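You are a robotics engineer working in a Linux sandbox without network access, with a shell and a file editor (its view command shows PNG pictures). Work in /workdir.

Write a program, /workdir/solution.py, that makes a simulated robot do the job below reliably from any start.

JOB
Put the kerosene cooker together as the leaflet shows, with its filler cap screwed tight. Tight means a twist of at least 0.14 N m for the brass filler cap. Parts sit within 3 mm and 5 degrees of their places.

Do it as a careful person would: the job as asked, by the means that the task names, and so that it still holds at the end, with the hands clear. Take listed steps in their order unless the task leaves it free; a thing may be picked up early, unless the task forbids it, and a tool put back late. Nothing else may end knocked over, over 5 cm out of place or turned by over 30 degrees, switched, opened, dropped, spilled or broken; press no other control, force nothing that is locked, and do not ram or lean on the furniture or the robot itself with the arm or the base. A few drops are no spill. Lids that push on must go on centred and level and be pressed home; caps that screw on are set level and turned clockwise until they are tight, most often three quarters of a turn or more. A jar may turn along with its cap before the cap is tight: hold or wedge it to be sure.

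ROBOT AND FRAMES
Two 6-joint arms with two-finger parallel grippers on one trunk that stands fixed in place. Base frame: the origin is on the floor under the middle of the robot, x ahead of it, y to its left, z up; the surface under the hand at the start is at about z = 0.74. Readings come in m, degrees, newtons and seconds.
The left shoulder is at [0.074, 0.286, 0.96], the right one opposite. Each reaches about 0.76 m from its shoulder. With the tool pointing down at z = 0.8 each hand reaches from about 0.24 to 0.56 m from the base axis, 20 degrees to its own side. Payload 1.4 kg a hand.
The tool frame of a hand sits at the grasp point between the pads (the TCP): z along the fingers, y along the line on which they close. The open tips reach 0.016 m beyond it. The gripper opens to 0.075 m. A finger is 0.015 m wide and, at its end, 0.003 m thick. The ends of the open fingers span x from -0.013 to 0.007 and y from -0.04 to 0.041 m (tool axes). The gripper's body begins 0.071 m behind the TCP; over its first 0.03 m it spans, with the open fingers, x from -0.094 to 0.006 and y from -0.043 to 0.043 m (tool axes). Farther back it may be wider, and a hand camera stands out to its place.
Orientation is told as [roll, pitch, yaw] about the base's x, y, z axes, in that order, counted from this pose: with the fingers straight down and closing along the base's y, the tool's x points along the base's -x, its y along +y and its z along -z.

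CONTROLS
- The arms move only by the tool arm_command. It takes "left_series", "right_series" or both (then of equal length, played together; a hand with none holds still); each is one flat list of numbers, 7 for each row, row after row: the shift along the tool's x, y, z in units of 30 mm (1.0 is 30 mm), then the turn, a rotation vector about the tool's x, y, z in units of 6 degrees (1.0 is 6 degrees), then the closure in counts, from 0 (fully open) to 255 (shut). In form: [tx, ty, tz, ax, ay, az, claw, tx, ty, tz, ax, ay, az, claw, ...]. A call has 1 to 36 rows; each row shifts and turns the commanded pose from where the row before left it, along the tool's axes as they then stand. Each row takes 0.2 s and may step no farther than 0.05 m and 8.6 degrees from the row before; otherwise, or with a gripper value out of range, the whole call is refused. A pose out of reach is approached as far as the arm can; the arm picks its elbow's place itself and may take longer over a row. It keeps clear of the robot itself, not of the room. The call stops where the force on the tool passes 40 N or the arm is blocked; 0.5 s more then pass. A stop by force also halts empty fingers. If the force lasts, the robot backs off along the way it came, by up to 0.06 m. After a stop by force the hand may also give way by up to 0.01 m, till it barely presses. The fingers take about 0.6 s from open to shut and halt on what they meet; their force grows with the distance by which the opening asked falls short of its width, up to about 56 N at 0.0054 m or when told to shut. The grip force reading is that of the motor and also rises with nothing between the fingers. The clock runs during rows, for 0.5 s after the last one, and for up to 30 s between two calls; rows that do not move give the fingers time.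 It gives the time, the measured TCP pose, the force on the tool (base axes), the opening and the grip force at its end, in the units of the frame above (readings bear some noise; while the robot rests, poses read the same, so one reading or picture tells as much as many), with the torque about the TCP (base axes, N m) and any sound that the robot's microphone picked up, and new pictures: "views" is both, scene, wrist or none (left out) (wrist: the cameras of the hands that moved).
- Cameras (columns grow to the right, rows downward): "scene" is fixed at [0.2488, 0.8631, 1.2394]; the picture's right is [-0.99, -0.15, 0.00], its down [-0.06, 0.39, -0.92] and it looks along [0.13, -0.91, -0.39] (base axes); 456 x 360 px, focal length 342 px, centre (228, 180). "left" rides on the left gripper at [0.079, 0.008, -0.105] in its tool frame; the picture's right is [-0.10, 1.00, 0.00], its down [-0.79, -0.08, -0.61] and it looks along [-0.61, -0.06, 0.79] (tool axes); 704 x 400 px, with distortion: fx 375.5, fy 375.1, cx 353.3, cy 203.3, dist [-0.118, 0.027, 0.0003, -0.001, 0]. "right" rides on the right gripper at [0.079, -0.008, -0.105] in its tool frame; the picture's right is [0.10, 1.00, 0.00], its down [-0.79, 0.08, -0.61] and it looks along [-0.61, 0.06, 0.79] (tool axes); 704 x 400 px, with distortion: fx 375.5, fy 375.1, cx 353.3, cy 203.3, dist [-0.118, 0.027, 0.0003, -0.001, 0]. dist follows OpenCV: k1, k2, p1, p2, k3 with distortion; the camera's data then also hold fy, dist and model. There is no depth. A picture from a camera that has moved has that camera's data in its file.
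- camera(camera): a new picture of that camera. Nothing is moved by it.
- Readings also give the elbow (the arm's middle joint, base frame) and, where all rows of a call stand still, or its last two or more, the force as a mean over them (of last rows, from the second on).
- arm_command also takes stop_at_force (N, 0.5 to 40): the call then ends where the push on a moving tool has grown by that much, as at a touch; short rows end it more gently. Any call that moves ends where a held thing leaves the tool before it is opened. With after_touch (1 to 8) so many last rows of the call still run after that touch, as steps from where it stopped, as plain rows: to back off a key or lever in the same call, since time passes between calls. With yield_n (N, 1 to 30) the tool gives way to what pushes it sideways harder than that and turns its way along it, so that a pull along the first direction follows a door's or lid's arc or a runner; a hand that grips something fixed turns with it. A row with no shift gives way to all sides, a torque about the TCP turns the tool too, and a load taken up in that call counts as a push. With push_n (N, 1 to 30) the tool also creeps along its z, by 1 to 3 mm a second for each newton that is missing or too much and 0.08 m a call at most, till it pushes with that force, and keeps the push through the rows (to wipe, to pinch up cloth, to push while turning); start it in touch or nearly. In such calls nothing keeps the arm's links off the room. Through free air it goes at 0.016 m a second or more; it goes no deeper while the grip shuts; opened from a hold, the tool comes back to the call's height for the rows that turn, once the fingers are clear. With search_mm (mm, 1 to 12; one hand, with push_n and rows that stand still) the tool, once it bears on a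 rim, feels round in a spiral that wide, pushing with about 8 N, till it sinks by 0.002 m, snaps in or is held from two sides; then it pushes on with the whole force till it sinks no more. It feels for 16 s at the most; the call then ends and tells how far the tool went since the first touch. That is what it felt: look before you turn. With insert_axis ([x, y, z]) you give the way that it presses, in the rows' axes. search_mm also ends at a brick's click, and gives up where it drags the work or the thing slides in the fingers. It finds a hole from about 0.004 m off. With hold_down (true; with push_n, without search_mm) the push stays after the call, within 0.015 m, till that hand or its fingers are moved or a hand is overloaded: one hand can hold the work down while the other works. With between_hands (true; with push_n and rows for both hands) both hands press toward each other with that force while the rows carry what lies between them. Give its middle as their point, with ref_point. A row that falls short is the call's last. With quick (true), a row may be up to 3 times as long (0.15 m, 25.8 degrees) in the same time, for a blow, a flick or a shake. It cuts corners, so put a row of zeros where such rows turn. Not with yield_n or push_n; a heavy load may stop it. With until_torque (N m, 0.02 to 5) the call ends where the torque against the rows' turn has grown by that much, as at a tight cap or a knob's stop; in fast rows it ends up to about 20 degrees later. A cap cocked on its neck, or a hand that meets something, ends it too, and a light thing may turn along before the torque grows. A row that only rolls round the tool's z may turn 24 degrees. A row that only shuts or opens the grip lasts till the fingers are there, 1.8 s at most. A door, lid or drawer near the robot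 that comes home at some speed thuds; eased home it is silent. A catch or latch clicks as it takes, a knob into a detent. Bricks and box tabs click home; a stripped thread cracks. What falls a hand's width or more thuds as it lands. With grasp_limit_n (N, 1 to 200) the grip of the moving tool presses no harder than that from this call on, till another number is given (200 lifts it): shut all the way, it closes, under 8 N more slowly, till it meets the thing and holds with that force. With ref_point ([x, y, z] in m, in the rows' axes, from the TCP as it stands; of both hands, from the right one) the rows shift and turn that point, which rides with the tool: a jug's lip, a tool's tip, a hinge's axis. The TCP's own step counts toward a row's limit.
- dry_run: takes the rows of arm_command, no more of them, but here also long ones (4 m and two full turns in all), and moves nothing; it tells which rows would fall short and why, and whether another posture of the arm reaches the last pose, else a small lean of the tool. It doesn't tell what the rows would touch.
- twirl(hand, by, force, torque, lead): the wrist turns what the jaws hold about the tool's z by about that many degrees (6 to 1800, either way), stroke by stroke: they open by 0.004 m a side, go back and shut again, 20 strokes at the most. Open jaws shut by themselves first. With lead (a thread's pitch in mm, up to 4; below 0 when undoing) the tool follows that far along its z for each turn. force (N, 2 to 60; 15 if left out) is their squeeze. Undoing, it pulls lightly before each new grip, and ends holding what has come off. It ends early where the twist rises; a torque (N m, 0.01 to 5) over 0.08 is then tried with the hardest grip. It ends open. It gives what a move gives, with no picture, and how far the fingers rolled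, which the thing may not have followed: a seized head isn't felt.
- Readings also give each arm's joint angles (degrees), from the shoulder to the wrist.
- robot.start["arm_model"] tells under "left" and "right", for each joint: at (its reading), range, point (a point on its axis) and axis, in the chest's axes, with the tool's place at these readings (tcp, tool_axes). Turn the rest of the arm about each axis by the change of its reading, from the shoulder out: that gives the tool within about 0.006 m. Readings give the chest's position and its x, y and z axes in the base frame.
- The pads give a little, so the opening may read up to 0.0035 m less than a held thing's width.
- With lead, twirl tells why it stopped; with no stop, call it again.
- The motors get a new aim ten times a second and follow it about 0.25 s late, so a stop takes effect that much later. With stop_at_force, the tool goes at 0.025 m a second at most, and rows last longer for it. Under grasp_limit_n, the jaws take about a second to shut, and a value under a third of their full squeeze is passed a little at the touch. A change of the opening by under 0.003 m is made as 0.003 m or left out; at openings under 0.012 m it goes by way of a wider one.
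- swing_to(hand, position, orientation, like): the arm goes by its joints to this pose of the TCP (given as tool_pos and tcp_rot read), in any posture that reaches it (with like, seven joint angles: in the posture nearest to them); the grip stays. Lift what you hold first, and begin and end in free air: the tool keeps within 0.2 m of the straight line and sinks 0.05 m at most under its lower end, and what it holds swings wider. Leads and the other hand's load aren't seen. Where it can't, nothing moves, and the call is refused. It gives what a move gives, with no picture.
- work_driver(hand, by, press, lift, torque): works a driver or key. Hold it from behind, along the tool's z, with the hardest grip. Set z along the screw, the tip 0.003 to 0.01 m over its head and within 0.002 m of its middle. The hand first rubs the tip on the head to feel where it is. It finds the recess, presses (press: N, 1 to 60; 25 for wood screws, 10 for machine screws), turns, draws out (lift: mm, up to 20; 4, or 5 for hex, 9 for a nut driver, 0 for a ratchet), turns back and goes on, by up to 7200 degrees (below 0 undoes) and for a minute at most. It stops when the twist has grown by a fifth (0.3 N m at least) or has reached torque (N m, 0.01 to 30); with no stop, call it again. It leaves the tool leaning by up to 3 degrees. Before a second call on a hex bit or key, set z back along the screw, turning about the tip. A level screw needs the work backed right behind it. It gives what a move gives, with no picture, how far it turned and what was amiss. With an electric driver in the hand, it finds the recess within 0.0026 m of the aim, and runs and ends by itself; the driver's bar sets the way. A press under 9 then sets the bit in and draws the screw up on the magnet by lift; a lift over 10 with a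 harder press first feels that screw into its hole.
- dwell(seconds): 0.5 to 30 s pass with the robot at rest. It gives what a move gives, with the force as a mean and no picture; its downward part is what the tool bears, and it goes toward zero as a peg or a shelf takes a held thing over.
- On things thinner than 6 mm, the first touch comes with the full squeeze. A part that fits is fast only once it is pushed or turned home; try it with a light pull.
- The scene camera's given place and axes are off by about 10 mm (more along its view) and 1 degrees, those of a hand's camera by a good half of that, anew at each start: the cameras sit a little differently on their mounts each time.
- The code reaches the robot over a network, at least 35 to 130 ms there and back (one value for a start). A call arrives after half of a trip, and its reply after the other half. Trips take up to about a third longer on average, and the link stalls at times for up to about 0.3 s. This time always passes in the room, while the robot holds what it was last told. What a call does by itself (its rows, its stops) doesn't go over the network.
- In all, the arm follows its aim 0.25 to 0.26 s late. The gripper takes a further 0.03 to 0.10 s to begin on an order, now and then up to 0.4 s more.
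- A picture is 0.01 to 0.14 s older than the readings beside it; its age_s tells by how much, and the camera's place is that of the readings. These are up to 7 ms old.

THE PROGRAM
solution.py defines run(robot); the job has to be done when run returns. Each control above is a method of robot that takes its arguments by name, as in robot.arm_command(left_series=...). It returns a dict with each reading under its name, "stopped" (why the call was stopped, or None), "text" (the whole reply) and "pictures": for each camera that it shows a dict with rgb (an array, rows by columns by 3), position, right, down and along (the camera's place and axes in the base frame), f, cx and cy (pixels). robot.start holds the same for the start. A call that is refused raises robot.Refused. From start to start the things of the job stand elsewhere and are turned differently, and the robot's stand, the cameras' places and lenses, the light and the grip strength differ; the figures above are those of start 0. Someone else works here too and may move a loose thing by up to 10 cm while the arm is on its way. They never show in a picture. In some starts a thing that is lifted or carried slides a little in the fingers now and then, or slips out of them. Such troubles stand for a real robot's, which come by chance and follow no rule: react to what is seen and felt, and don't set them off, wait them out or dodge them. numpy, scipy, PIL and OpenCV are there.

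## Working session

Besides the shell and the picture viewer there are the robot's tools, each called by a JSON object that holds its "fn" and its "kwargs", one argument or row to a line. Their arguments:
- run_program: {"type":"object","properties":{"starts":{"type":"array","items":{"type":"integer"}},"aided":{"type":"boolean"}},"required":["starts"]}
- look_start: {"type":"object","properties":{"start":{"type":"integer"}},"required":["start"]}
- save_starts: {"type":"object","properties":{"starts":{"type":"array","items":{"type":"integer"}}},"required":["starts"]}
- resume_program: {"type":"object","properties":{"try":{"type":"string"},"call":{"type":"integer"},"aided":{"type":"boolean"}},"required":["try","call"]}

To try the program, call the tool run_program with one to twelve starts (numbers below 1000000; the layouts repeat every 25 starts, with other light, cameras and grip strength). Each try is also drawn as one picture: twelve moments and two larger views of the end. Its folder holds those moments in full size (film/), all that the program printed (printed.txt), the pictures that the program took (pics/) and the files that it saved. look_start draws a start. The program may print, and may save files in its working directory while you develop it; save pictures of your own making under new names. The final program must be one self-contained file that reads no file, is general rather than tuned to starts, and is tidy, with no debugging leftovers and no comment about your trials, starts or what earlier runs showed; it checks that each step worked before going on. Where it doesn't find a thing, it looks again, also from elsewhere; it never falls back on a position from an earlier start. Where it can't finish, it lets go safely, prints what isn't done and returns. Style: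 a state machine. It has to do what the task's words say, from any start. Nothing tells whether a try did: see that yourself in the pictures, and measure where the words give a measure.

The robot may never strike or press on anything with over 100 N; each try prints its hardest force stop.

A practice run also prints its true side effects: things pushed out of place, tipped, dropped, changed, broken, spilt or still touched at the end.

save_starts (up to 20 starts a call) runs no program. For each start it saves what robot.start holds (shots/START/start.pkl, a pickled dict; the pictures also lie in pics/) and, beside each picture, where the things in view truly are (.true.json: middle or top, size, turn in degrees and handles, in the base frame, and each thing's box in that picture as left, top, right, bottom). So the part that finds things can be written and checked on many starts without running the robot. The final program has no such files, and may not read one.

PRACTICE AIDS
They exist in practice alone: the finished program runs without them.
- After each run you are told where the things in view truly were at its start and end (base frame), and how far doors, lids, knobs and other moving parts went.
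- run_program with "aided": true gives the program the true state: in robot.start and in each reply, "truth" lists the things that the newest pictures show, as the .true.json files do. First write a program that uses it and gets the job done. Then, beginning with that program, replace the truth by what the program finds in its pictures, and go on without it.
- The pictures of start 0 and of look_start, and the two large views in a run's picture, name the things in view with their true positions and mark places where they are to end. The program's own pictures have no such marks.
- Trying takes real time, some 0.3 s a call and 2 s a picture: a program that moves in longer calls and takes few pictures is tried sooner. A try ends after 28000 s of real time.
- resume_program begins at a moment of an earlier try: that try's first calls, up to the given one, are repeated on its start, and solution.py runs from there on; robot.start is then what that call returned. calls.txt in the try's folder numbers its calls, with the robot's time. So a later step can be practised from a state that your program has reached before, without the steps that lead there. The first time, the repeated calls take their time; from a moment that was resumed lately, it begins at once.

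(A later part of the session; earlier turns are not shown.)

```bash
cd /workdir; cat src/b_shapes.py
```

```text
# ---------------------------------------------------------------- shapes of the parts

BOX_SIGNS = corners((-1, 1), (-1, 1), (-1, 1))


class Shape:
    """A part made of lathed profiles and boxes, standing on its origin with z as its axis.

    lathes: (x, y, [(radius, z), ...]), each profile counter-clockwise.
    boxes: (x, y, heading, length, width, bottom, top).
    bulk: tubes (x, y, inner radius, outer radius, bottom, top) that hold the lathes, for collisions.
    """

    def __init__(self, lathes=(), boxes=(), bulk=()):
        self.lathes = [(np.array([x, y, 0]) * MM, np.array(line) * MM) for x, y, line in lathes]
        self.boxes = [(pose(turn(UP, heading * DEG), np.array([x, y, (low + high) / 2]) * MM),
                       np.array([long, wide, high - low]) * MM / 2)
                      for x, y, heading, long, wide, low, high in boxes]
        self.bulk = np.array(bulk, float).reshape(-1, 6) * MM
        self.balls = self._balls()
        low, high = self.balls[:, :3].min(0), self.balls[:, :3].max(0)
        self.middle = (low + high) / 2
        self.reach = (length(self.balls[:, :3] - self.middle) + self.balls[:, 3]).max()
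        self.height = max([top for *_, top in self.bulk] + [f[2, 3] + h[2] for f, h in self.boxes])
        self.radius = (length(self.balls[:, :2]) + self.balls[:, 3]).max()
        self.round = not boxes and not any(at.any() for at, _ in self.lathes)
        self.slim = self.height > 10 * self.radius
        self.leeway = 0.2 * MM / np.array([self.radius, self.radius, self.height])
        self.samples, self.sketched = int(40 + 300 * self.radius), {}

    def _balls(self):
        balls = []
        for x, y, _, radius, low, high in self.bulk:
            size = min(radius, (high - low) / 2, 7 * MM if radius < 10 * MM else 3 * MM)
            around = np.linspace(0, 2 * np.pi, int(2 * np.pi * (radius - size) / 0.013) + 2)[1:]
            for z in np.linspace(low + size, high - size, int((high - low) / 0.014) + 2):
                balls += [(x + (radius - size) * np.cos(a), y + (radius - size) * np.sin(a), z, size)
                          for a in around]
        for frame, half in self.boxes:
            balls += [(*point, 0) for point in carry(frame, BOX_SIGNS * half)]
        return np.array(balls)

    def marks(self, frame, count=24):
        """A few points spread over the part at a pose."""
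        return carry(frame, self.balls[np.linspace(0, len(self.balls) - 1, count).astype(int), :3])

    def flipped(self, frame):
        """The pose that fills the same place the other way up."""
        return frame @ pose(turn((1, 0, 0), np.pi), (0, 0, self.height))

    def overlap(self, grasp):
        """How far fingers at a pose in the part's frame reach down past its top."""
        return self.height - carry(grasp, FINGER_PIECES[0][:5])[:, 2].min()

    def distance(self, points):
        """Signed distance of points from the part's bulk."""
        gaps = [np.stack([abs(np.hypot(points[..., 0] - x, points[..., 1] - y) - mid) - (outer - mid),
                          abs(points[..., 2] - (low + high) / 2) - (high - low) / 2], -1)
                for x, y, inner, outer, low, high in self.bulk
                for mid in [(inner + outer) / 2 if inner else 0]]
        gaps += [abs(carry(inverse(frame), points)) - half for frame, half in self.boxes]
        return np.min([length(np.maximum(gap, 0)) + np.minimum(gap.max(-1), 0) for gap in gaps], 0)

    def edges(self, eye, step):
        """Points and directions along the rims, creases and contours that face an eye."""
        found = [piece for at, line in self.lathes for piece in lathe_edges(at, line, eye, step)]
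        found += [piece for frame, half in self.boxes for piece in box_edges(frame, half, eye, step)]
        return np.vstack([p for p, _ in found]), unit(np.vstack([t for _, t in found]))

    def first_hit(self, points, ways):
        """How far each ray goes till it meets the part, leaving out its first millimetre."""
        hits = [lathe_hit(line, points - at, ways) for at, line in self.lathes]
        for frame, half in self.boxes:
            local, along = carry(inverse(frame), points), ways @ frame[:3, :3] + 1e-12
            a, b = (-half - local) / along, (half - local) / along
            enter = np.maximum(np.minimum(a, b).max(1), MM)
            hits.append(np.where(enter < np.maximum(a, b).min(1), enter, np.inf))
        return np.min(hits, 0)

    def hides(self, points, eye):
        """Whether the part lies between each point and an eye."""
        return self.first_hit(points, unit(eye - points)) < length(eye - points)

    def sketches(self, eyes):
        """For each eye, a fixed count of visible edge points with their directions."""
        away = eyes - self.middle
        keys = np.round(np.c_[5 * unit(away), 2.5 * np.log(length(away))]).astype(int)
        keys, which = np.unique(keys, axis=0, return_inverse=True)
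        for key in {*map(tuple, keys)} - {*self.sketched}:
            eye = self.middle + unit(np.array(key[:3]) + 0.01) * np.exp(key[3] / 2.5)
            points, tangents = self.edges(eye, self.reach / 14)
            shown = np.nonzero(~self.hides(points, eye))[0]
            shown = shown[np.linspace(0, len(shown) - 1, self.samples).astype(int)]
            self.sketched[key] = np.c_[points[shown], tangents[shown]]
        found = np.array([self.sketched[tuple(key)] for key in keys])[which.ravel()]
        return found[..., :3], found[..., 3:]


def lathe_edges(at, line, eye, step):
    eye = eye - at
    bearing, run = np.arctan2(eye[1], eye[0]), np.diff(line, axis=0)
    normal = unit(np.c_[run[:, 1], -run[:, 0]])
    sway = normal[:, 0] * np.hypot(eye[0], eye[1])
    limit = normal[:, 0] * line[:-1, 0] - normal[:, 1] * (eye[2] - line[:-1, 1])
    for i, (radius, z) in enumerate(line):
        if radius < 0.1 * MM:
            continue
        count = max(12, int(2 * np.pi * radius / step))
        around = (np.arange(count) + 0.5) * 2 * np.pi / count
        faces = [max(i - 1, 0), min(i, len(run) - 1)]
        front = sway[faces, None] * np.cos(around) > limit[faces, None]
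        convex = np.linalg.det(run[faces]) > -1e-12
        around = bearing + around[front.any(0) if convex else front.all(0)]
        cos, sin, zero = np.cos(around), np.sin(around), np.zeros(len(around))
        yield at + np.c_[radius * cos, radius * sin, zero + z], np.c_[-sin, cos, zero]
    for i in np.nonzero((normal[:, 0] > 0.1) & (abs(limit) < sway))[0]:
        count = int(length(run[i]) / step + 0.5)
        radius, z = (line[i] + (np.arange(count)[:, None] + 0.5) / max(count, 1) * run[i]).T
        for around in bearing + np.array([-1, 1]) * np.arccos(limit[i] / sway[i]):
            cos, sin = np.cos(around), np.sin(around)
            yield (at + np.c_[radius * cos, radius * sin, z],
                   np.tile([run[i, 0] * cos, run[i, 0] * sin, run[i, 1]], (count, 1)))


def box_edges(frame, half, eye, step):
    eye = carry(inverse(frame), eye)
    for signs, axis in itertools.product(BOX_SIGNS, range(3)):
        if signs[axis] < 0 and np.delete(signs * eye > half, axis).any():
            count = int(2 * half[axis] / step + 0.5)
            points = np.tile(signs * half, (count, 1))
            points[:, axis] += (np.arange(count) + 0.5) / max(count, 1) * 2 * half[axis]
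            yield carry(frame, points), np.tile(frame[:3, axis], (count, 1))


def lathe_hit(line, points, ways):
    """How far rays go till they meet a lathed profile."""
    rise = np.where(abs(ways[:, 2]) < 1e-6, 1e-6, ways[:, 2])
    a = np.sum(ways[:, :2] ** 2, 1) + 1e-12
    b, c = np.sum(points[:, :2] * ways[:, :2], 1), np.sum(points[:, :2] ** 2, 1)
    ends = (np.array([[line[:, 1].min() - 1e-5], [line[:, 1].max() + 1e-5]]) - points[:, 2]) / rise
    first, last = np.maximum(ends.min(0), MM), ends.max(0)
    t = np.clip(-b / a, first, last)
    near = (first < last) & ((a * t + 2 * b) * t + c < line[:, 0].max() ** 2)
    hits = np.full(len(points), np.inf)
    if near.any():
        a, b, c, rise = a[near], b[near], c[near], rise[near]
        radius, (widen, climb) = line[:-1, :1], np.diff(line, axis=0).T[:, :, None]
        u, v = (line[:-1, 1:] - points[near, 2]) / rise, (climb + 1e-7) / rise
        qa, qb = a * v * v - widen**2 + 1e-20, (a * u + b) * v - radius * widen
        root = qb * qb - qa * ((a * u + 2 * b) * u + c - radius**2)
        along = (np.multiply.outer((-1, 1), np.sqrt(np.maximum(root, 0))) - qb) / qa
        t = u + v * along
        hits[near] = np.where((root >= 0) & (along > 0) & (along < 1) & (t > MM), t, np.inf).min((0, 1))
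    return hits


def ring(inner, outer, low, high):
    return [(inner, low), (outer, low), (outer, high), (inner, high), (inner, low)]


def tube(inner, outer, height):
    return Shape([(0, 0, ring(inner, outer, 0, height))], bulk=[(0, 0, inner, outer, 0, height)])


def circle(radius, first):
    """Four places round an axis, with their bearings."""
    return [(radius * np.cos(a * DEG), radius * np.sin(a * DEG), a) for a in first + np.arange(4) * 90]


SOCKETS = circle(78, 45)
NECK = (0, -76)
PIN = 14 * MM
KNOB = [(6.9, 76), (5, 78), (0, 78)]
DRUM = (0, 0, [(0, 0), (90, 0), (95, 5), (95, 51), (91, 55), (42.9, 55), (42.9, 64.1), (40.7, 62),
               (40.7, 55), (0, 55)])
SHAPES = {
    "board": Shape(boxes=[(0, 0, 0, 860, 340, -12, 0), (345.5, 0, 90, 241, 32, 0, 16)]),
    "drum": Shape([DRUM], bulk=[(0, 0, 0, 95, 0, 55)]),
    "neck": Shape([(0, 0, [(9.4, 0), (9.4, 15), (0, 15)])], bulk=[(0, 0, 0, 9.4, 0, 15)]),
    "tank": Shape(
        [DRUM, (*NECK, [(9.4, 55), (9.4, 70), (0, 70)])]
        + [(x, y, [(8.4, 55), (8.4, 71), (6.2, 71), (4.2, 69), (4.2, 55)]) for x, y, _ in SOCKETS],
        bulk=[(0, 0, 0, 95, 0, 55), (0, 0, 40.7, 43, 55, 64), (*NECK, 0, 9.4, 55, 70)]
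        + [(x, y, 0, 8.4, 55, 71) for x, y, _ in SOCKETS]),
    "cap": Shape([(0, 0, [(9.8, 0), (13.5, 0), (13.5, 18.2), (12, 20), (0, 20)]),
                  (0, 0, [(0, 10), (9.8, 10), (9.8, 0)])],
                 bulk=[(0, 0, 0, 13.5, 0, 20)]),
    "burner": Shape(
        [(0, 0, [(0, 0), (39.8, 0), (39.8, 10), (0, 10)]),
         (0, 0, [(0, 41), (51.8, 41), (51.8, 44), (46.2, 44), (43.4, 51), (43.4, 44), (35.2, 44),
                 (32.6, 51), (32.6, 44), (20.5, 44), (20.5, 49), (17.5, 52), (6.9, 52)] + KNOB)],
        bulk=[(0, 0, 0, 39.8, 0, 40), (0, 0, 0, 52, 40, 44), (0, 0, 0, 44, 44, 52),
              (0, 0, 0, 6.9, 52, 78)]),
    "inner sleeve": Shape(
        [(0, 0, [(0, 0), (23.7, 0), (23.7, 58), (26.7, 58), (26.7, 61), (6.9, 61)] + KNOB)],
        bulk=[(0, 0, 0, 23.7, 0, 57), (0, 0, 0, 26.7, 57, 61), (0, 0, 0, 6.9, 61, 78)]),
    "outer sleeve": tube(36.2, 38.3, 74.2),
    "jacket": tube(47.6, 49.5, 90),
    "leg": Shape([(0, 0, [(0, 0), (2.4, 0), (3.8, 1.5), (3.8, 14), (6.45, 14), (6.45, 133),
                          (3.8, 133), (3.8, 145.5), (2.4, 147), (0, 147)])],
                 bulk=[(0, 0, 0, 3.9, 0, 147), (0, 0, 0, 6.5, 14, 133)]),
    "support": Shape(
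        [(0, 0, ring(60, 72, 0, 12.8))] + [(x, y, ring(4.7, 9.3, 0, 12.8)) for x, y, _ in SOCKETS],
        [(x, y, a, 39, 4.9, 13.2, 26) for x, y, a in circle(56.2, 0)],
        bulk=[(0, 0, 60, 72, 0, 13)] + [(x, y, 0, 9.3, 0, 13) for x, y, _ in SOCKETS]),
}
```

```bash
cd /workdir; for s in 12 26 44; do echo "== $s"; awk '/^align \[support/{f=1} f' runs/025_start$s/dev.txt | cut -c1-190 | sed -E 's/ (l[0-9]+ ){1,4}/ /' | tail -22; done
```

```text
== 12
align [support] c583 t1489 cpu198 right q[39.  29.1 65.5 69.7 88.6 -9. ]
  p166 c587 r w28.8 t47 b76 b49 i53 o44 j40 SUP51 off 1.4 15.9 0.3 | true [ -3.  -1. 219.] tilt 0 yaw 1.0 err [ 0.6 -0.6 -0.1] est tilt 0.3
  p167 c588 l w0.0 t42 b58 c49 b68 o41 j47 SUP41 off 1.5 16.1 0.3 | true [ -3.  -1. 219.] tilt 0 yaw 1.0 err [ 0.6 -0.7  0.1] est tilt 0.3
  p168 c592 r w28.8 t41 b76 b71 i53 o41 j40 SUP51 off 1.3 15.9 0.3 | true [ -1.  -1. 219.] tilt 0 yaw 0.0 err [ 0.3 -0.4 -0.1] est tilt 0.3
  p169 c593 l w0.0 t41 b59 c52 b68 o39 j46 SUP41 off 1.4 16.1 0.3 | true [ -1.  -1. 219.] tilt 0 yaw 0.0 err [ 0.3 -0.5  0.1] est tilt 0.3
  p170 c597 r w28.8 t40 b77 b54 i53 o42 j38 SUP51 off 1.2 15.2 0.2 | true [ -1.  -1. 218.] tilt 0 yaw 1.0 err [ 0.1 -0.4  0.2] est tilt 0.2
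  p171 c598 l w0.0 t38 b60 c48 b63 o49 j48 SUP42 off 1.2 15.3 0.2 | true [ -1.  -1. 218.] tilt 0 yaw 1.0 err [ 0.1 -0.5  0.3] est tilt 0.2
lower [support] c598 t1526 cpu203 right q[39.1 28.9 67.3 68.5 88.8 -8.7]
  p172 c602 r w28.8 t42 b76 b75 i54 o46 j41 SUP51 off 0.2 0.7 0.1 | true [ -2.   0. 204.] tilt 0 yaw 1.0 err [ 0.4 -0.7 -0.3] est tilt 0.1
  p173 c603 l w0.0 t44 b59 c53 b63 j52 SUP39 off 0.1 0.7 0.1 | true [ -2.   0. 204.] tilt 0 yaw 1.0 err [ 0.3 -0.6 -0.3] est tilt 0.1
release [support] c603 t1538 cpu204 right q[39.  28.6 70.9 64.9 88.8 -8.5]
check [support] c606 t1546 cpu204 right q[38.8 30.7 58.9 75.  88.3 -8.2]
  p174 c607 r w41.8 t42 b75 b25 i58 o51 j35 SUP51 off 0.8 -1.7 0.6 | true [ -3.   0. 202.] tilt 0 yaw 0.0 err [ 0.5 -0.4 -0.7] est tilt 0.6
  p175 c608 l w0.0 t42 b58 c49 b64 j47 l-5 SUP37 off 0.8 -1.1 0.5 | true [ -3.   0. 202.] tilt 0 yaw 0.0 err [ 0.6 -0.8 -0.1] est tilt 0.5
inspect [support] c608 t1546 cpu206 right q[38.8 30.6 59.3 74.8 88.4 -8.2]
  p176 c612 l w0.0 t45 b64 c59 b65 o53 j49 SUP43 l43 off 0.8 -0.9 0.5 | true [ -3.   0. 202.] tilt 0 yaw 0.0 err [ 0.3 -0.7  0.1] est tilt 0.5
  p177 c616 r w0.0 t41 b69 c50 b62 i48 o55 j47 SUP43 off 0.6 -1.1 0.5 | true [ -3.   0. 202.] tilt 0 yaw 0.0 err [ 0.2 -0.7 -0.1] est tilt 0.5
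finish [support] c616 t1570 cpu209 right q[  2.3  22.6  64.9  66.3  85.7 -53.2]
== 26
align [support] c698 t1788 cpu244 right q[39.3 35.3 61.6 46.8 87.7 -1.7]
  p203 c702 r w28.8 b77 i42 j52 SUP42 off 1.9 18.7 0.3 | true [ -2.    0.9 222. ] tilt 0 yaw 88.0 err [ 0.   0.3 -0.3] est tilt 0.3
  p204 c703 l w0.0 t42 b52 b52 o28 j53 SUP39 off 1.7 18.9 0.3 | true [ -2.    0.9 222. ] tilt 0 yaw 88.0 err [ 0.2  0.  -0.1] est tilt 0.3
  p205 c707 r w28.8 b78 j52 SUP43 off 1.3 17.1 0.0 | true [ -2.    0.9 220. ] tilt 0 yaw 88.0 err [ 0.5 -0.1  0.1] est tilt 0.0
  p206 c708 l w0.0 t44 b55 c55 b60 o22 j51 SUP38 off 1.3 17.2 0.0 | true [ -2.    0.9 220. ] tilt 0 yaw 88.0 err [ 0.5 -0.1  0.2] est tilt 0.0
  p207 c712 r w28.8 b76 i51 o59 j53 SUP42 off 2.8 22.0 0.5 | true [ -3.1   1.9 226. ] tilt 0 yaw 88.0 err [ 0.2 -0.6 -1. ] est tilt 0.5
  p208 c713 l w0.0 t42 b54 c59 b57 o37 j51 SUP40 off 2.6 22.2 0.5 | true [ -3.1   1.9 226. ] tilt 0 yaw 88.0 err [ 0.3 -0.7 -0.8] est tilt 0.5
  p209 c717 r w28.8 t67 b76 j54 SUP45 off 0.4 15.0 0.3 | true [ -0.   1. 218.] tilt 0 yaw 88.0 err [ 0.1 -0.4  0. ] est tilt 0.3
  p210 c718 l w0.0 t42 b56 c57 b58 o24 j52 SUP39 off 0.4 15.1 0.4 | true [ -0.   1. 218.] tilt 0 yaw 88.0 err [ 0.1 -0.4  0.1] est tilt 0.4
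lower [support] c718 t1837 cpu250 right q[39.1 35.4 63.  45.5 87.9 -1.9]
  p211 c722 r w28.8 t45 b77 o44 j28 SUP42 off 2.4 2.8 0.3 | true [ -1.1   2.  206. ] tilt 0 yaw 88.0 err [ 1.5  0.8 -0.2] est tilt 0.3
  p212 c723 l w0.0 t40 b54 c58 b54 j52 SUP40 off 2.1 2.9 0.3 | true [ -1.1   2.  206. ] tilt 0 yaw 88.0 err [ 1.7  0.4 -0.1] est tilt 0.3
  p213 c726 r w28.8 t56 b77 i55 o45 j40 SUP42 off 1.0 -0.8 0.4 | true [ -0.1   2.  202. ] tilt 0 yaw 88.0 err [ 0.7 -1.1  0.2] est tilt 0.4
  p214 c727 l w0.0 t43 b50 c59 b51 j53 SUP40 off 1.0 -0.7 0.4 | true [ -0.1   2.  202. ] tilt 0 yaw 88.0 err [ 0.6 -0.9  0.3] est tilt 0.4
release [support] c727 t1856 cpu253 right q[38.8 35.9 65.6 42.9 87.7 -1.6]
check [support] c730 t1865 cpu253 right q[38.6 37.5 53.5 53.7 87.7 -1.7]
  p215 c731 r w41.6 b78 i55 o39 j41 SUP47 off 1.2 -1.2 0.1 | true [ -0.1   2.  202. ] tilt 0 yaw 88.0 err [ 0.8 -0.8 -0.2] est tilt 0.0
  p216 c732 l w0.0 t42 b53 c54 b56 j46 SUP41 off 1.2 -0.9 0.1 | true [ -0.1   2.  202. ] tilt 0 yaw 88.0 err [ 0.9 -1.   0.1] est tilt 0.0
inspect [support] c732 t1865 cpu255 right q[38.6 37.6 53.2 53.8 87.7 -1.6]
  p217 c736 l w0.0 t49 b66 c53 b69 o59 j50 SUP40 off 0.9 -1.0 0.3 | true [ -0.1   2.  202. ] tilt 0 yaw 88.0 err [ 0.3 -0.5  0. ] est tilt 0.1
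  p218 c740 r w0.0 t51 b75 c61 b67 i36 o60 j52 SUP44 l49 off 0.6 -1.1 0.1 | true [ -0.1   2.  202. ] tilt 0 yaw 88.0 err [ 0.5 -0.2 -0.1] est tilt 0.1
finish [support] c740 t1887 cpu257 right q[40.3 16.7 79.3 59.8 77.6  5.1]
== 44
align [support] c748 t1861 cpu285 right q[49.9 37.1 63.  35.4 93.7  1. ]
  p225 c752 r w28.5 b80 i53 o40 j36 SUP41 off 0.8 17.3 0.1 | true [  1.  -1. 221.] tilt 0 yaw -179.0 err [-1.1  0.8 -0.7] est tilt 0.1
  p226 c753 l w0.0 t39 b56 b47 i25 o33 j45 SUP36 off 1.1 17.5 0.2 | true [  1.  -1. 221.] tilt 0 yaw -179.0 err [-1.   0.6 -0.5] est tilt 0.2
  p227 c757 r w28.5 b80 i49 o49 j49 SUP40 off 1.0 19.2 0.3 | true [ -1.   1. 222.] tilt 0 yaw -179.0 err [-0.6 -0.3  0.2] est tilt 0.3
  p228 c758 l w0.0 t44 b57 b49 i31 o27 j45 SUP34 off 0.8 19.4 0.3 | true [ -1.   1. 222.] tilt 0 yaw -179.0 err [-0.5 -0.5  0.4] est tilt 0.3
lower [support] c758 t1885 cpu288 right q[50.  37.4 63.2 34.9 93.8  1. ]
  p229 c762 r w28.5 b77 j33 l-9 SUP36 off 3.2 -0.5 0.3 | true [  0.   2. 203.] tilt 0 yaw -179.0 err [ 0.4  1.5 -0.5] est tilt 0.3
  p230 c763 l w0.0 t40 b57 b42 j56 SUP35 off 3.3 -0.5 0.3 | true [  0.   2. 203.] tilt 0 yaw -179.0 err [ 0.3  1.7 -0.5] est tilt 0.3
release [support] c763 t1897 cpu290 right q[49.6 37.9 66.6 31.4 93.9  1. ]
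check [support] c766 t1906 cpu290 right q[49.4 39.  56.2 40.9 93.6  1. ]
  p231 c767 r w41.4 b76 i47 o50 j40 SUP45 off 1.2 -1.6 0.4 | true [  0.   2. 202.] tilt 0 yaw -179.0 err [-1.  -0.4 -0.6] est tilt 0.1
  p232 c768 l w0.0 t43 b58 b45 j53 l-6 SUP32 off 1.1 -1.4 0.3 | true [  0.   2. 202.] tilt 0 yaw -179.0 err [-1.  -0.5 -0.4] est tilt 0.2
inspect [support] c768 t1906 cpu292 right q[49.4 39.1 56.  40.9 93.6  1. ]
  p233 c772 l w0.0 t43 b57 c45 b53 o37 j56 SUP33 off 1.2 -1.0 0.3 | true [  0.   2. 202.] tilt 0 yaw -179.0 err [-0.8 -0.3  0. ] est tilt 0.3
  p234 c776 r w0.0 t41 b72 c48 b63 j50 SUP39 l36 off 0.5 -1.1 0.5 | true [  0.   2. 202.] tilt 0 yaw -179.0 err [-0.8 -0.5 -0.1] est tilt 0.3
finish [support] c776 t1925 cpu294 right q[ 22.5  23.5  81.2  38.5  81.4 -19.7]
```

```bash
cd /workdir; cat src/d_world.py
```

```text
# ---------------------------------------------------------------- the estimate of the world

BOARD_TOP = 0.752
TABLE_TOP = 0.740
UNSEEN_TOP = 0.91
OFFSET, SAG, STAND, MOUNT, FLEX = (slice(6 * k, 6 * k + 6) for k in range(5))
FLEX_SPREAD = spread(0.5, 0.5, 0.5, 0.13, 0.13, 0.13)
ARM_MEAN = np.r_[np.zeros(6), np.array([0, 1.3, 0.5, 4.5, 4.5, 0]) * DEG,
                 spread(0, 0, 0, 0, -0.6, 0), np.zeros(12)]
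ARM_SPREAD = np.r_[np.array([0.8, 1, 1.2, 3, 2.2, 2.2]) * DEG,
                   np.array([0.01, 0.8, 1.2, 2, 2.5, 1]) * DEG,
                   spread(12, 3, 3, 0.4, 0.5, 0.2), spread(5, 5, 5.5, 0.4, 0.4, 0.4), FLEX_SPREAD]
# Some edges of these parts hardly ever show, so their scores are scaled up.
SCORE_GAIN = {"burner": 1.2, "support": 1.2}


class Fingers:
    """The edges of a hand's fingers at some opening, as its own camera sees them."""

    middle = leeway = np.zeros(3)
    round = slim = False

    def __init__(self, width):
        self.width = width

    def edges(self, eye, step):
        points, tangents = [], []
        for sign, line in itertools.product((1, -1), FINGER_EDGES):
            start, end = on_finger(line, sign, self.width)
            along = np.linspace(0.1, 0.9, int(length(end - start) / step) + 2)[:, None]
            points.append(start + along * (end - start))
            tangents.append(np.tile(unit(end - start), (len(along), 1)))
        return np.vstack(points), np.vstack(tangents)

    def hides(self, points, eye):
        return np.zeros(len(points), bool)


class Thing:
    """Something that the filter follows. It rides on its parent: None, a side or a thing.

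    homes: the seats that it may be found in, each as a thing and a pose on that.
    """

    def __init__(self, kind, block):
        self.kind, self.block, self.shape = kind, block, SHAPES.get(kind)
        self.parent = self.base = self.last_place = None
        self.missed, self.homes = 0, []


class World:
    """A Kalman filter over the errors of both arms and the poses of all things."""

    def __init__(self, start):
        self.state, self.cover = np.zeros(0), np.zeros((0, 0))
        self.chance = np.random.default_rng(0)
        self.joints, self.width, self.things = {}, {}, []
        self.arm = {side: self._grow(ARM_MEAN, ARM_SPREAD) for side in SIDES}
        self.fingers = {side: self._thing("fingers") for side in SIDES}
        self.lens = {side: Lens(start["pictures"][side]) for side in SIDES}
        self.mount = {side: inverse(read_pose(start, side)) @ camera_pose(start["pictures"][side])
                      for side in SIDES}
        self.note(start)
        for side in SIDES:
            self.put(self.fingers[side], self.tool(side), spread(0.4, 0.3, 0.4, 0.3, 0.3, 0.3), side)

    def _grow(self, mean, sigma):
        size = len(self.state)
        self.state, self.cover = np.r_[self.state, mean], np.pad(self.cover, (0, len(mean)))
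        self.cover[size:, size:] = np.diag(sigma**2)
        return slice(size, len(self.state))

    def _thing(self, kind):
        return Thing(kind, self._grow(np.zeros(6), np.ones(6)))

    def add(self, kind):
        self.things.append(self._thing(kind))
        return self.things[-1]

    def known(self):
        return [thing for thing in self.things
                if thing.base is not None and getattr(thing.parent, "base", 0) is not None]

    def held(self, side):
        return [thing for thing in self.things if thing.parent == side]

    def floor(self):
        """How high things may reach whose places are not known."""
        missing = [thing for thing in self.things if thing.base is None]
        if not self.things or any(thing.kind in ("tank", "board") for thing in missing):
            return UNSEEN_TOP
        return max([BOARD_TOP + max(t.shape.height, t.shape.radius) for t in missing], default=TABLE_TOP)

    def under(self, lost):
        """The things that a lost one may have fallen on."""
        if lost.base is not None or lost.last_place is None:
            return []
        return [thing for thing in self.known() if thing.kind != "board"
                and length((lost.last_place - self.middle(thing))[:2]) < lost.shape.reach + thing.shape.radius]

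    def overhang(self, thing):
        """How far something that has fallen on a thing may stick out from it."""
        return max([min(lost.shape.reach, 0.06) for lost in self.things if thing in self.under(lost)], default=0)

    def note(self, reply):
        """Takes in new readings."""
        for side in SIDES:
            joints = solve_joints(side, read_pose(reply, side))
            if np.isnan(joints).any():
                joints = np.delete(reply[side + "_joint angles"], 2) * DEG
                joints *= (-1, 1, 1, 1, 1, -1) if side == "left" else 1
            self.move(side, joints)
            self.width[side] = reply[side + "_width"]

    def move(self, side, joints):
        """An arm that has moved flexes in a new way."""
        moved = abs(joints - self.joints.get(side, joints)).max()
        self.joints[side] = joints
        if moved > 0.1 * DEG:
            flex, kept = self.flex(side), np.exp(-0.03 - moved / 0.4)
            self.state[flex] *= kept
            self.cover[flex] *= kept
            self.cover[:, flex] *= kept
            self.cover[flex, flex] += (1 - kept**2) * FLEX_SPREAD**2

    def flex(self, side):
        return np.arange(len(self.state))[self.arm[side]][FLEX]

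    def put(self, thing, frame, sigma, parent=None):
        """Starts a thing's estimate anew."""
        thing.parent, thing.base = parent, inverse(self.frame_of(parent)) @ frame
        self.state[thing.block] = self.cover[thing.block] = self.cover[:, thing.block] = 0
        self._widen(thing, np.diag(sigma))

    def doubt(self, thing, sigma):
        """Makes a thing's pose less sure. What is held mostly slides down, or sags about the pads."""
        ways = np.eye(6)
        if thing.parent in SIDES:
            pads = inverse(self.frame_of(thing)) @ pose(at=carry(self.tool(thing.parent), PAD))
            ways = adjoint(pads) * np.r_[0.3, 0.3, 1.3, np.full(3, 0.35 if thing.shape.slim else 1)]
        self._widen(thing, ways * sigma)

    def _widen(self, thing, ways):
        ways[5] *= not (thing.shape and thing.shape.round)
        self.cover[thing.block, thing.block] += ways @ ways.T

    def lose(self, thing):
        """Forgets a thing's pose, but for a hint of where to look first."""
        if thing.base is not None:
            thing.last_place = self.middle(thing)
        thing.parent = thing.base = None

    # Where things are, and how that changes with the state.

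    def tool(self, side, joints=None):
        """The true pose of the tool at these readings of the joints."""
        errors = self.state[self.arm[side]]
        joints = (self.joints[side] if joints is None else joints) + errors[OFFSET]
        joints = joints + errors[SAG] * levers(side, joints)
        return self._stand(side) @ chain(side, joints)[0] @ nudge(errors[FLEX])

    def _stand(self, side):
        shoulder = pose(at=SHOULDER[side])
        return shoulder @ nudge(self.state[self.arm[side]][STAND]) @ inverse(shoulder)

    def joints_for(self, side, tool):
        errors = self.state[self.arm[side]]
        joints = solve_joints(side, inverse(self._stand(side)) @ tool @ inverse(nudge(errors[FLEX])))
        return joints - errors[SAG] * levers(side, joints) - errors[OFFSET]

    def eye(self, side):
        """The camera in the tool's frame."""
        return self.mount[side] @ nudge(self.state[self.arm[side]][MOUNT])

    def camera(self, side, joints=None):
        return self.tool(side, joints) @ self.eye(side)

    def frame_of(self, what):
        if what is None:
            return np.eye(4)
        if what in SIDES:
            return self.tool(what)
        return self.frame_of(what.parent) @ what.base @ nudge(self.state[what.block])

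    def middle(self, thing):
        return carry(self.frame_of(thing), thing.shape.middle)

    def _motion(self, what):
        """Twists in the base frame for each entry of the state."""
        if isinstance(what, Thing):
            twists = self._motion(what.parent)
            twists[:, what.block] = adjoint(self.frame_of(what))
            return twists
        twists = np.zeros((6, len(self.state)))
        if what is not None:
            own = twists[:, self.arm[what]]
            joints = self.joints[what] + self.state[self.arm[what]][OFFSET]
            own[:, OFFSET] = jacobian(what, joints)
            own[:, SAG] = own[:, OFFSET] * levers(what, joints)
            own[:, STAND], own[:, FLEX] = adjoint(pose(at=SHOULDER[what])), adjoint(self.tool(what))
        return twists

    def _in_view(self, view, thing):
        """A thing's pose in a view, and its nudge for each entry of the state."""
        camera, frame = self.camera(view.side), self.frame_of(thing)
        eye = self._motion(view.side)
        eye[:, self.arm[view.side]][:, MOUNT] = adjoint(camera)
        return inverse(camera) @ frame, adjoint(inverse(frame)) @ (self._motion(thing) - eye)

    # Pictures.

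    def cover_hand(self, sight, side, back, rim=4, width=None):
        width = self.width[side] if width is None else width
        pieces = [on_finger(piece, sign, width) for piece in FINGER_PIECES for sign in (1, -1)]
        sight.cover([carry(back, piece) for piece in pieces + [PALM]], rim)

    def cover_robot(self, view):
        other = SIDES[view.side == "left"]
        back = inverse(self.camera(view.side))
        balls = np.vstack([link_balls(chain(other, self.joints[other])[1]),
                           np.c_[carry(self.tool(other), HAND_BALLS[-7:, :3]), HAND_BALLS[-7:, 3]]])
        view.cover([carry(back, ball[:3]) + 0.8 * ball[3] * BOX_SIGNS for ball in balls], 2)
        self.cover_hand(view, other, back @ self.tool(other), 3)
        self.cover_hand(view, view.side, inverse(self.eye(view.side)))

    def outline(self, view, thing, frame=None):
        back = inverse(self.camera(view.side, view.joints))
        frame = back @ (self.frame_of(thing) if frame is None else frame)
        others = [] if thing.kind == "fingers" else [
            (other.shape, back @ self.frame_of(other)) for other in self.known() if other is not thing]
        return view.outline(thing.shape, frame, [pair for pair in others
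                                                 if may_hide(*pair, thing.shape, frame)])

    def _smear(self, view, outlines):
        """Pixels and directions of samples, and the main ways in which they may be off."""
        root = np.linalg.cholesky(self.cover + 1e-14 * np.eye(len(self.cover)))
        pixels, along, moves = [], [], []
        for thing, edges in outlines.items():
            frame, slope = self._in_view(view, thing)
            here, way = edges.drawn(view.lens, frame)
            steps = [view.lens.project(carry(frame @ nudge(1e-5 * e), edges.points)) for e in np.eye(6)]
            moves.append(np.moveaxis(np.array(steps) - here, 0, -1) / 1e-5 @ (slope @ root))
            pixels.append(here)
            along.append(way)
        pixels, along, moves = map(np.concatenate, (pixels, along, moves))
        across = along[:, :1] * moves[:, 1] - along[:, 1:] * moves[:, 0]
        squares, ways = np.linalg.eigh(across.T @ across / len(across))
        ways, sizes = ways[:, :-7:-1], np.sqrt(abs(squares[:-7:-1]))
        return pixels, along, moves @ ways, root @ ways, sizes

    def _guesses(self, view, outlines):
        """Changes of the state that bring outlines roughly on to the picture's edges."""
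        total = sum(map(len, outlines.values()))
        few = {thing: edges.thinned(max(16, 220 * len(edges) // total)) for thing, edges in outlines.items()}
        pixels, along, moves, steps, sizes = self._smear(view, few)
        if sizes[0] < 1.3:
            return [0]
        tried, grain = np.zeros((1, 6)), 1.25
        for blur, count, kept in ((4, 2500, 40), (2, 1600, 16), (2, 800, 3)):
            tried = np.repeat(tried, count // len(tried), 0)
            tried += self.chance.normal(size=tried.shape) * grain * (sizes > 0.5)
            placed = pixels + np.einsum("nij,kj->kni", moves, tried)
            score = view.support(placed, along, blur).mean(1) - 0.002 * np.sum(tried**2, 1)
            best, order = [], np.argsort(-score)
            while len(order) and len(best) < kept:
                best.append(tried[order[0]])
                order = order[length((tried[order] - best[-1]) * sizes) > blur]
            tried, grain = np.array(best), np.minimum(blur / np.maximum(sizes, 1e-6), 0.7)
        return list(tried @ steps.T)

    def _refine(self, view, things, prior, reaches):
        """Iterated update from the present state; gives the new covariance."""
        for reach in reaches:
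            if reach in (reaches[0], 3):
                outlines = {thing: self.outline(view, thing) for thing in things}
            matches = {thing: view.match(edges, self._in_view(view, thing)[0], reach)
                       for thing, edges in outlines.items() if len(edges)}
            for _ in range(2):
                weight, pull = np.zeros_like(self.cover), np.zeros_like(self.state)
                for thing, (planes, _, trust) in matches.items():
                    frame, slope = self._in_view(view, thing)
                    error, rate = misfit(planes, outlines[thing].points, frame)
                    blur = 0.4**2 + (0.25 * MM * view.lens.focal[0] / length(frame[:3, 3])) ** 2
                    trust = trust / (1 + (error / (0.3 * reach)) ** 2) / blur
                    trust *= min(0.5, 50 / len(trust))
                    # The model's width and height are a little unsure, and so say little of distance.
                    sizes = rate[:, :3] * outlines[thing].points * thing.shape.leeway
                    sizes = np.c_[sizes[:, :2].sum(1), sizes[:, 2]]
                    weighted = rate.T * trust
                    weighted -= weighted @ sizes @ np.linalg.solve(
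                        np.eye(2) + sizes.T * trust @ sizes, sizes.T * trust)
                    weight += slope.T @ (weighted @ rate) @ slope
                    pull += slope.T @ (weighted @ error)
                cover = np.linalg.solve(np.eye(len(pull)) + self.cover @ weight, self.cover)
                self.state = prior + cover @ (weight @ (self.state - prior) - pull)
        return (cover + cover.T) / 2, outlines

    def _fit(self, view, outlines):
        """Updates the estimate with a group of things; gives each one's score."""
        prior, results = self.state.copy(), []
        for guess in self._guesses(view, outlines):
            self.state = prior + guess
            cover, fitted = self._refine(view, list(outlines), prior, (5, 3, 2))
            marks = {thing: view.support(*edges.drawn(view.lens, self._in_view(view, thing)[0]), 1)
                     for thing, edges in fitted.items()}
            scores = {thing: SCORE_GAIN.get(thing.kind, 1) * mark.sum()
                      / max(len(mark), 0.7 * len(outlines[thing])) for thing, mark in marks.items()}
            change = self.state - prior
            surprise = change @ np.linalg.solve(self.cover + 1e-14 * np.eye(len(prior)), change)
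            merit = np.average(list(scores.values()), weights=list(map(len, outlines.values())))
            results.append((merit - 0.002 * surprise, self.state, cover, scores, surprise))
        _, state, cover, scores, surprise = max(results, key=lambda result: result[0])
        good = {thing: edges for thing, edges in outlines.items() if scores[thing] >= SEEN}
        self.state = prior
        if len(good) == len(outlines) and surprise < 60:
            self.state, self.cover = state, cover
            return scores
        scores = dict.fromkeys(scores, 0.0) | {t: s for t, s in scores.items() if s < SEEN}
        if len(good) == len(outlines) > 1:
            for thing in sorted(good, key=lambda thing: -len(good[thing])):
                scores |= self._fit(view, {thing: good[thing]})
        elif 0 < len(good) < len(outlines):
            scores |= self._fit(view, good)
        return scores

    def fit_fingers(self, view):
        """Finds where the camera sits on its hand, from the open fingers in a bare view."""
        fingers = self.fingers[view.side]
        fingers.shape = Fingers(self.width[view.side])
        return self._fit(view, {fingers: self.outline(view, fingers)})[fingers] >= SEEN

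    def observe(self, view, things=None):
        """Updates the estimate from a view, which gets a score for each thing that should show."""
        before = self.state.copy(), self.cover.copy()
        scores = self._observe(view, self.known() if things is None else list(things))
        fixed = [score for thing, score in scores.items() if thing.kind in ("tank", "board")]
        loose = [score for thing, score in scores.items() if thing.parent != view.side]
        if max(fixed) < 0.4 if fixed else things is None and max(loose, default=1) < SEEN:
            first = self.state, self.cover
            self.state, self.cover = before
            flex = self.flex(view.side)
            self.cover[flex, flex] += (5 * FLEX_SPREAD) ** 2
            again = self._observe(view, list(scores))
            if sum(again.values()) > 1.2 * sum(scores.values()):
                scores = again
            else:
                self.state, self.cover = first
        for thing in self.known():
            thing.base = thing.base @ nudge(self.state[thing.block])
            self.state[thing.block] = 0
        view.camera = self.camera(view.side)
        view.scores |= scores

    def follow(self, view, thing):
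        """Tries farther afield for a thing that doesn't show; only a clear match counts there."""
        first = SEEN if thing.shape.slim else view.scores.get(thing, SEEN)
        for sigma in (spread(3, 3, 3, 3, 3, 3), spread(7, 7, 7, 8, 8, 8)) if first < SEEN else ():
            before, bases = (self.state.copy(), self.cover.copy()), [other.base for other in self.things]
            self.doubt(thing, sigma)
            self.observe(view, [thing])
            if view.scores[thing] >= CLEAR:
                return
            (self.state, self.cover), view.scores[thing] = before, first
            for other, base in zip(self.things, bases):
                other.base = base
            view.camera = self.camera(view.side)

    def follow_slide(self, view, leg):
        """A leg may slide far through the fingers. That shows at its rims, and in the grip's width."""
        held = leg.shape.overlap(inverse(leg.base))
        by_pin = self.width[view.side] < 1.5 * leg.shape.radius
        overlaps = np.arange(4 * MM, PIN, MM) if by_pin else np.arange(PIN, max(held, PIN) + 4.5 * MM, MM)
        back, scores = inverse(self.camera(view.side)), []
        sideways = np.outer(np.arange(-5, 6), (1, 0))[:, None]
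        for frame in self.frame_of(leg) @ pose(at=np.outer(overlaps - held, UP)):
            edges = self.outline(view, leg, frame)
            pixels, along = edges.drawn(view.lens, back @ frame)
            weights = 1 + 2 * (abs(edges.tangents[:, 2]) < 0.5)
            scores.append(((view.support(pixels + sideways, along, 1) - 0.12) @ weights).max())
        nearest = np.clip(held, overlaps[0], overlaps[-1])
        moved = max(scores) > np.array(scores)[abs(overlaps - nearest) < 1.5 * MM].max() + 5
        leg.base = leg.base @ shift(z=(overlaps[np.argmax(scores)] if moved else nearest) - held)

    def recall(self, views):
        """Updates the estimate from earlier views of things that have not moved since."""
        now = dict(self.joints)
        for view in views:
            self.move(view.side, view.joints)
            self.observe(view)
        for side in SIDES:
            self.move(side, now[side])

    def _observe(self, view, waiting):
        """Fits things in groups, those first whose place in the picture is best known."""
        scores = {}
        while True:
            outlines = {thing: self.outline(view, thing) for thing in waiting}
            outlines = {thing: edges for thing, edges in outlines.items() if len(edges) >= 14}
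            if not outlines:
                return scores
            smear = {thing: self._smear(view, {thing: edges.thinned(24)})[-1][0]
                     for thing, edges in outlines.items()}
            limit = max(1.5, 1.4 * min(smear.values()))
            scores |= self._fit(view, {t: edges for t, edges in outlines.items() if smear[t] <= limit})
            waiting = [thing for thing in outlines if thing not in scores]


def read_pose(reply, side):
    rot = Rotation.from_euler("xyz", reply[side + "_tcp_rot"], degrees=True).as_matrix()
    return pose(rot @ DOWN, reply[side + "_tool_pos"])


def may_hide(shape, frame, other, other_frame):
    """Whether one shape might stand before another; both poses are in a camera's frame."""
    a, b = carry(frame, shape.middle), carry(other_frame, other.middle)
    sizes = np.array([shape.reach / length(a), other.reach / length(b)])
    return (length(a) - shape.reach < length(b) + other.reach
            and (sizes.max() >= 1 or angle_between(a, b) < np.arcsin(sizes).sum()))
```

```bash
cd /workdir; ls -lt tools | head -30; cat tools/dv.py; grep -l experiment tools/*.py; sed -n 598,610p runs/025_start12/calls.txt | cut -c1-150
```

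```text
total 308
-rw-r--r-- 1 agent agent  1135 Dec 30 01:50 ends.py
-rw-r--r-- 1 agent agent     0 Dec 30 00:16 log.pkl
-rw-r--r-- 1 agent agent 37044 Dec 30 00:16 dev.txt
-rw-r--r-- 1 agent agent   551 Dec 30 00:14 t4.py
-rw-r--r-- 1 agent agent  5115 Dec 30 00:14 hook.py
-rw-r--r-- 1 agent agent  2203 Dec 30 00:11 t8.py
-rw-r--r-- 1 agent agent   668 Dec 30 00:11 t7.py
-rw-r--r-- 1 agent agent   916 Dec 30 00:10 t6.py
-rw-r--r-- 1 agent agent   567 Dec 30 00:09 t5.py
-rw-r--r-- 1 agent agent  1238 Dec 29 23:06 t3.py
-rw-r--r-- 1 agent agent  1852 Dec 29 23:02 t2.py
-rw-r--r-- 1 agent agent   887 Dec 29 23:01 t1.py
-rw-r--r-- 1 agent agent  1401 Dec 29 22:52 s6.py
-rw-r--r-- 1 agent agent  1340 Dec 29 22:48 s5.py
-rw-r--r-- 1 agent agent  1599 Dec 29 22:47 s4.py
-rw-r--r-- 1 agent agent  1408 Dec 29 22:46 s3.py
-rw-r--r-- 1 agent agent   765 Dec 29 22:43 s2.py
-rw-r--r-- 1 agent agent  1148 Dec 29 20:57 l1.py
-rw-r--r-- 1 agent agent  1238 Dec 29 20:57 v1.py
-rw-r--r-- 1 agent agent   766 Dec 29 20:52 s1.py
-rw-r--r-- 1 agent agent  1318 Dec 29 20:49 r7.py
-rw-r--r-- 1 agent agent   497 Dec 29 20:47 h3.py
-rw-r--r-- 1 agent agent  1296 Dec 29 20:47 h2.py
-rw-r--r-- 1 agent agent  1751 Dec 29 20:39 x5.py
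-rw-r--r-- 1 agent agent   962 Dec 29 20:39 h1.py
-rw-r--r-- 1 agent agent  1577 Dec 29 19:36 m1.py
-rw-r--r-- 1 agent agent  1425 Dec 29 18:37 p3.py
-rw-r--r-- 1 agent agent  1370 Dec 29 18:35 p2.py
-rw-r--r-- 1 agent agent   997 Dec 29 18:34 p1.py
import sys,pickle,json,time;sys.path.insert(0,'/workdir')
from lib import *
np.set_printoptions(precision=2,suppress=True,linewidth=200)
def montage(ims,cols,name):
    h=max(i.shape[0] for i in ims);w=max(i.shape[1] for i in ims)
    ims=[cv2.copyMakeBorder(i,0,h-i.shape[0],0,w-i.shape[1],0) for i in ims]
    while len(ims)%cols: ims.append(np.zeros_like(ims[0]))
    cv2.imwrite(name,np.vstack([np.hstack(ims[i:i+cols]) for i in range(0,len(ims),cols)]))
def overlay(w,view,things=None,scale=1,text='',mask=True):
    im=(255*(view.colour[...,::-1].clip(0,255)/255.)**.8).astype(np.uint8)
    if mask:
        e=cv2.Canny((view.depth<5).astype(np.uint8)*255,50,100)>0;im[e]=(255,128,0)
    im=cv2.resize(im,None,fx=scale,fy=scale,interpolation=cv2.INTER_CUBIC)
    for t in things or w.known():
        e=w.outline(view,t)
        if not len(e): continue
        F=inverse(w.camera(view.side,view.joints))@w.frame_of(t);uv,_=e.drawn(view.lens,F);_,off,ww=view.match(e,F,3)
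        for u,o,k in zip(uv,off,ww): cv2.circle(im,(int(((u[0]+.5)*scale-.5)*8),int(((u[1]+.5)*scale-.5)*8)),6,(0,255,0) if k>0 and abs(o)<1 else (255,0,255),-1,cv2.LINE_AA,3)
    im=im[::-1,::-1].copy();cv2.putText(im,text,(3,14),0,.45,(0,255,255),1);return im
def kind_of(name):
    for k in('inner sleeve','outer sleeve','tank','burner','jacket','leg','support','cap','board'):
        if k in name: return k
def true_scene(start):
    out={}
    for c in['scene','left','right']:
        for t in json.load(open(f'/workdir/shots/{start}/pics/000_{c}.true.json'))['things']:
            k=kind_of(t['name'])
            if k: out[k,tuple(t['centre'])]=(k,pose(turn(UP,t['yaw']*DEG),[*t['centre'][:2],.752 if k=='board' else t['foot_top_z'][0]]))
    return list(out.values())

def rebuild(log,k,post=True):
    """the world as it stood at picture k"""
    p=log['pics'][k];w=World(log['start']);state,cover,things=p['pre']
    for kind,base,parent in things: w.add(kind)
    for t,(kind,base,parent) in zip(w.things,things): t.base=base;t.parent=w.things[parent] if isinstance(parent,int) else parent
    w.state=state.copy();w.cover=cover.astype(float);w.cover=(w.cover+w.cover.T)/2+1e-11*np.eye(len(state));w.joints=dict(p['joints']);w.width=dict(p['width']);w.floor=TABLE_TOP
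    v=View(p['pic'],p['side'],w.joints[p['side']].copy());w.cover_robot(v)
    sc=w.observe(v) if post else None
    return w,v,sc

def load(name):
    log=pickle.load(open(f'/workdir/runs/{name}/log.pkl','rb'))
    return log
def pic(p):
    q=dict(p['pic'])
    if q['rgb'].ndim<3 or q['rgb'].shape[0]>1000: q['rgb']=cv2.imdecode(q['rgb'],1)
    return q
def rebuild(log,k,post=True):
    """the world as it stood at picture k"""
    p=log['pics'][k];w=World(log['start']);state,cover,things=p['pre']
    for kind,base,parent in things: w.add(kind)
    for t,(kind,base,parent) in zip(w.things,things): t.base=base;t.parent=w.things[parent] if isinstance(parent,int) else parent
    w.state=state.copy();w.cover=cover.astype(float);w.cover=(w.cover+w.cover.T)/2+1e-11*np.eye(len(state));w.joints=dict(p['joints']);w.width=dict(p['width'])
    v=View(pic(p),p['side'],w.joints[p['side']].copy());w.cover_robot(v);v.camera=w.camera(v.side)
    if post:
        w.observe(v)
        if p.get('focus') is not None: w.follow(v,w.things[p['focus']])
    return w,v,v.scores
tools/fake.py
tools/hook.py
tools/p1.py
tools/p2.py
tools/p3.py
tools/x1.py
tools/x2.py
tools/x3.py
tools/x4.py
598 1527.0 s camera
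599 1532.3 s arm_command
600 1535.9 s arm_command
601 1537.5 s arm_command
602 1537.6 s camera
603 1538.6 s camera
604 1540.9 s arm_command
605 1541.9 s arm_command
606 1546.5 s arm_command
607 1546.6 s camera
608 1547.7 s camera
609 1553.6 s arm_command
610 1556.5 s arm_command
```

```bash
cd /workdir; cat tools/x4.py; echo ------; cat tools/p3.py; echo; awk '/^approach \[leg/{n++} n>=4' runs/025_start12/dev.txt | cut -c1-170 | sed -n 1,60p | grep -E '^[a-z]' 
```

```text
def experiment(c):
    dev_survey(c)
------
import sys;sys.path.insert(0,'/workdir/tools')
import fake,numpy as np,time
from fake import S
D=S.DEG
np.set_printoptions(precision=1,suppress=True,linewidth=200)
def pd(world,thing,seat):
    hold=S.HOLDS['cap']
    for side in S.SIDES:
        room=S.Room(world,side,hold.opening,skip=[thing],alone=True)
        print(side,'seat',{p:round(float(S.best_seating(room,thing,seat,hold.grasp(p*D))[0]),1) for p in(-52,-44,-36,-20,0,20,36,44,52,60,70,80)})
    rel=S.Relief(world,[thing])
    for xy in((.30,-.18),(.34,-.18),(.38,-.1),(.42,-.2),(.32,-.02),(.32,.1)):
      for side in S.SIDES:
        room=S.Room(world,side,hold.opening,skip=[thing],alone=True)
        F=rel.lower(thing.shape,S.shift(*xy)@S.spin(S.ANY_WAY)@S.pose(S.turn((1,0,0),90*D)))
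        o={}
        for p in(-60,-52,-44,-36,44,52,60,70,80):
            c=[S.best_reach(room,thing,f@S.spin(S.ANY_WAY),hold.grasp(p*D))[0] for f in F]
            if np.isfinite(min(c)): o[p]=(round(float(min(c)),1),int(np.isfinite(c).sum()))
        print(xy,side,o)
    raise SystemExit
S.plan_detour=pd
S.World.observe=fake.observe;S.Arm.effort=lambda *a:0;S.World.fit_fingers=lambda *a:1;S.Job.survey=fake.seeded;S.Job.seek=fake.seek;S.World.lose=fake.lose;S.experiment=fake.experiment;S.Job.pick=fake.pick
S.pickle=type('p',(),dict(dump=lambda *a:0))
for st in sys.argv[1:]:
    fake.R=fake.Fake(int(st));fake.out=[];print('==',st);S.run(fake.R);print(*fake.out)

approach [leg] c514 t1310 cpu176 right q[ 25.5  14.1  85.   65.8  86.1 -22.2]
pick [leg] c523 t1341 cpu178 right q[-22.5  28.3  91.4  44.5  91.2   4.3]
carry_over [leg] c528 t1349 cpu179 right q[-22.5  27.   86.7  50.5  91.5   4.5]
align [leg] c537 t1373 cpu184 right q[39.8 27.5 75.4 61.2 89.1 -8.2]
lower [leg] c545 t1391 cpu187 right q[39.5 27.5 76.1 60.6 88.6 -8.1]
release [leg] c550 t1403 cpu189 right q[39.5 27.7 79.9 56.5 88.5 -8.2]
check [leg] c553 t1412 cpu189 right q[39.3 28.6 64.6 70.9 88.1 -8.4]
approach [support] c555 t1412 cpu191 right q[39.3 28.6 64.7 70.7 88.2 -8.3]
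pick [support] c567 t1452 cpu193 right q[  4.6  32.5 111.9  22.3  83.9 -37.8]
carry_over [support] c572 t1460 cpu194 right q[  4.8  28.5 110.2  27.5  84.  -37.6]
align [support] c583 t1489 cpu198 right q[39.  29.1 65.5 69.7 88.6 -9. ]
lower [support] c598 t1526 cpu203 right q[39.1 28.9 67.3 68.5 88.8 -8.7]
release [support] c603 t1538 cpu204 right q[39.  28.6 70.9 64.9 88.8 -8.5]
check [support] c606 t1546 cpu204 right q[38.8 30.7 58.9 75.  88.3 -8.2]
inspect [support] c608 t1546 cpu206 right q[38.8 30.6 59.3 74.8 88.4 -8.2]
finish [support] c616 t1570 cpu209 right q[  2.3  22.6  64.9  66.3  85.7 -53.2]
```

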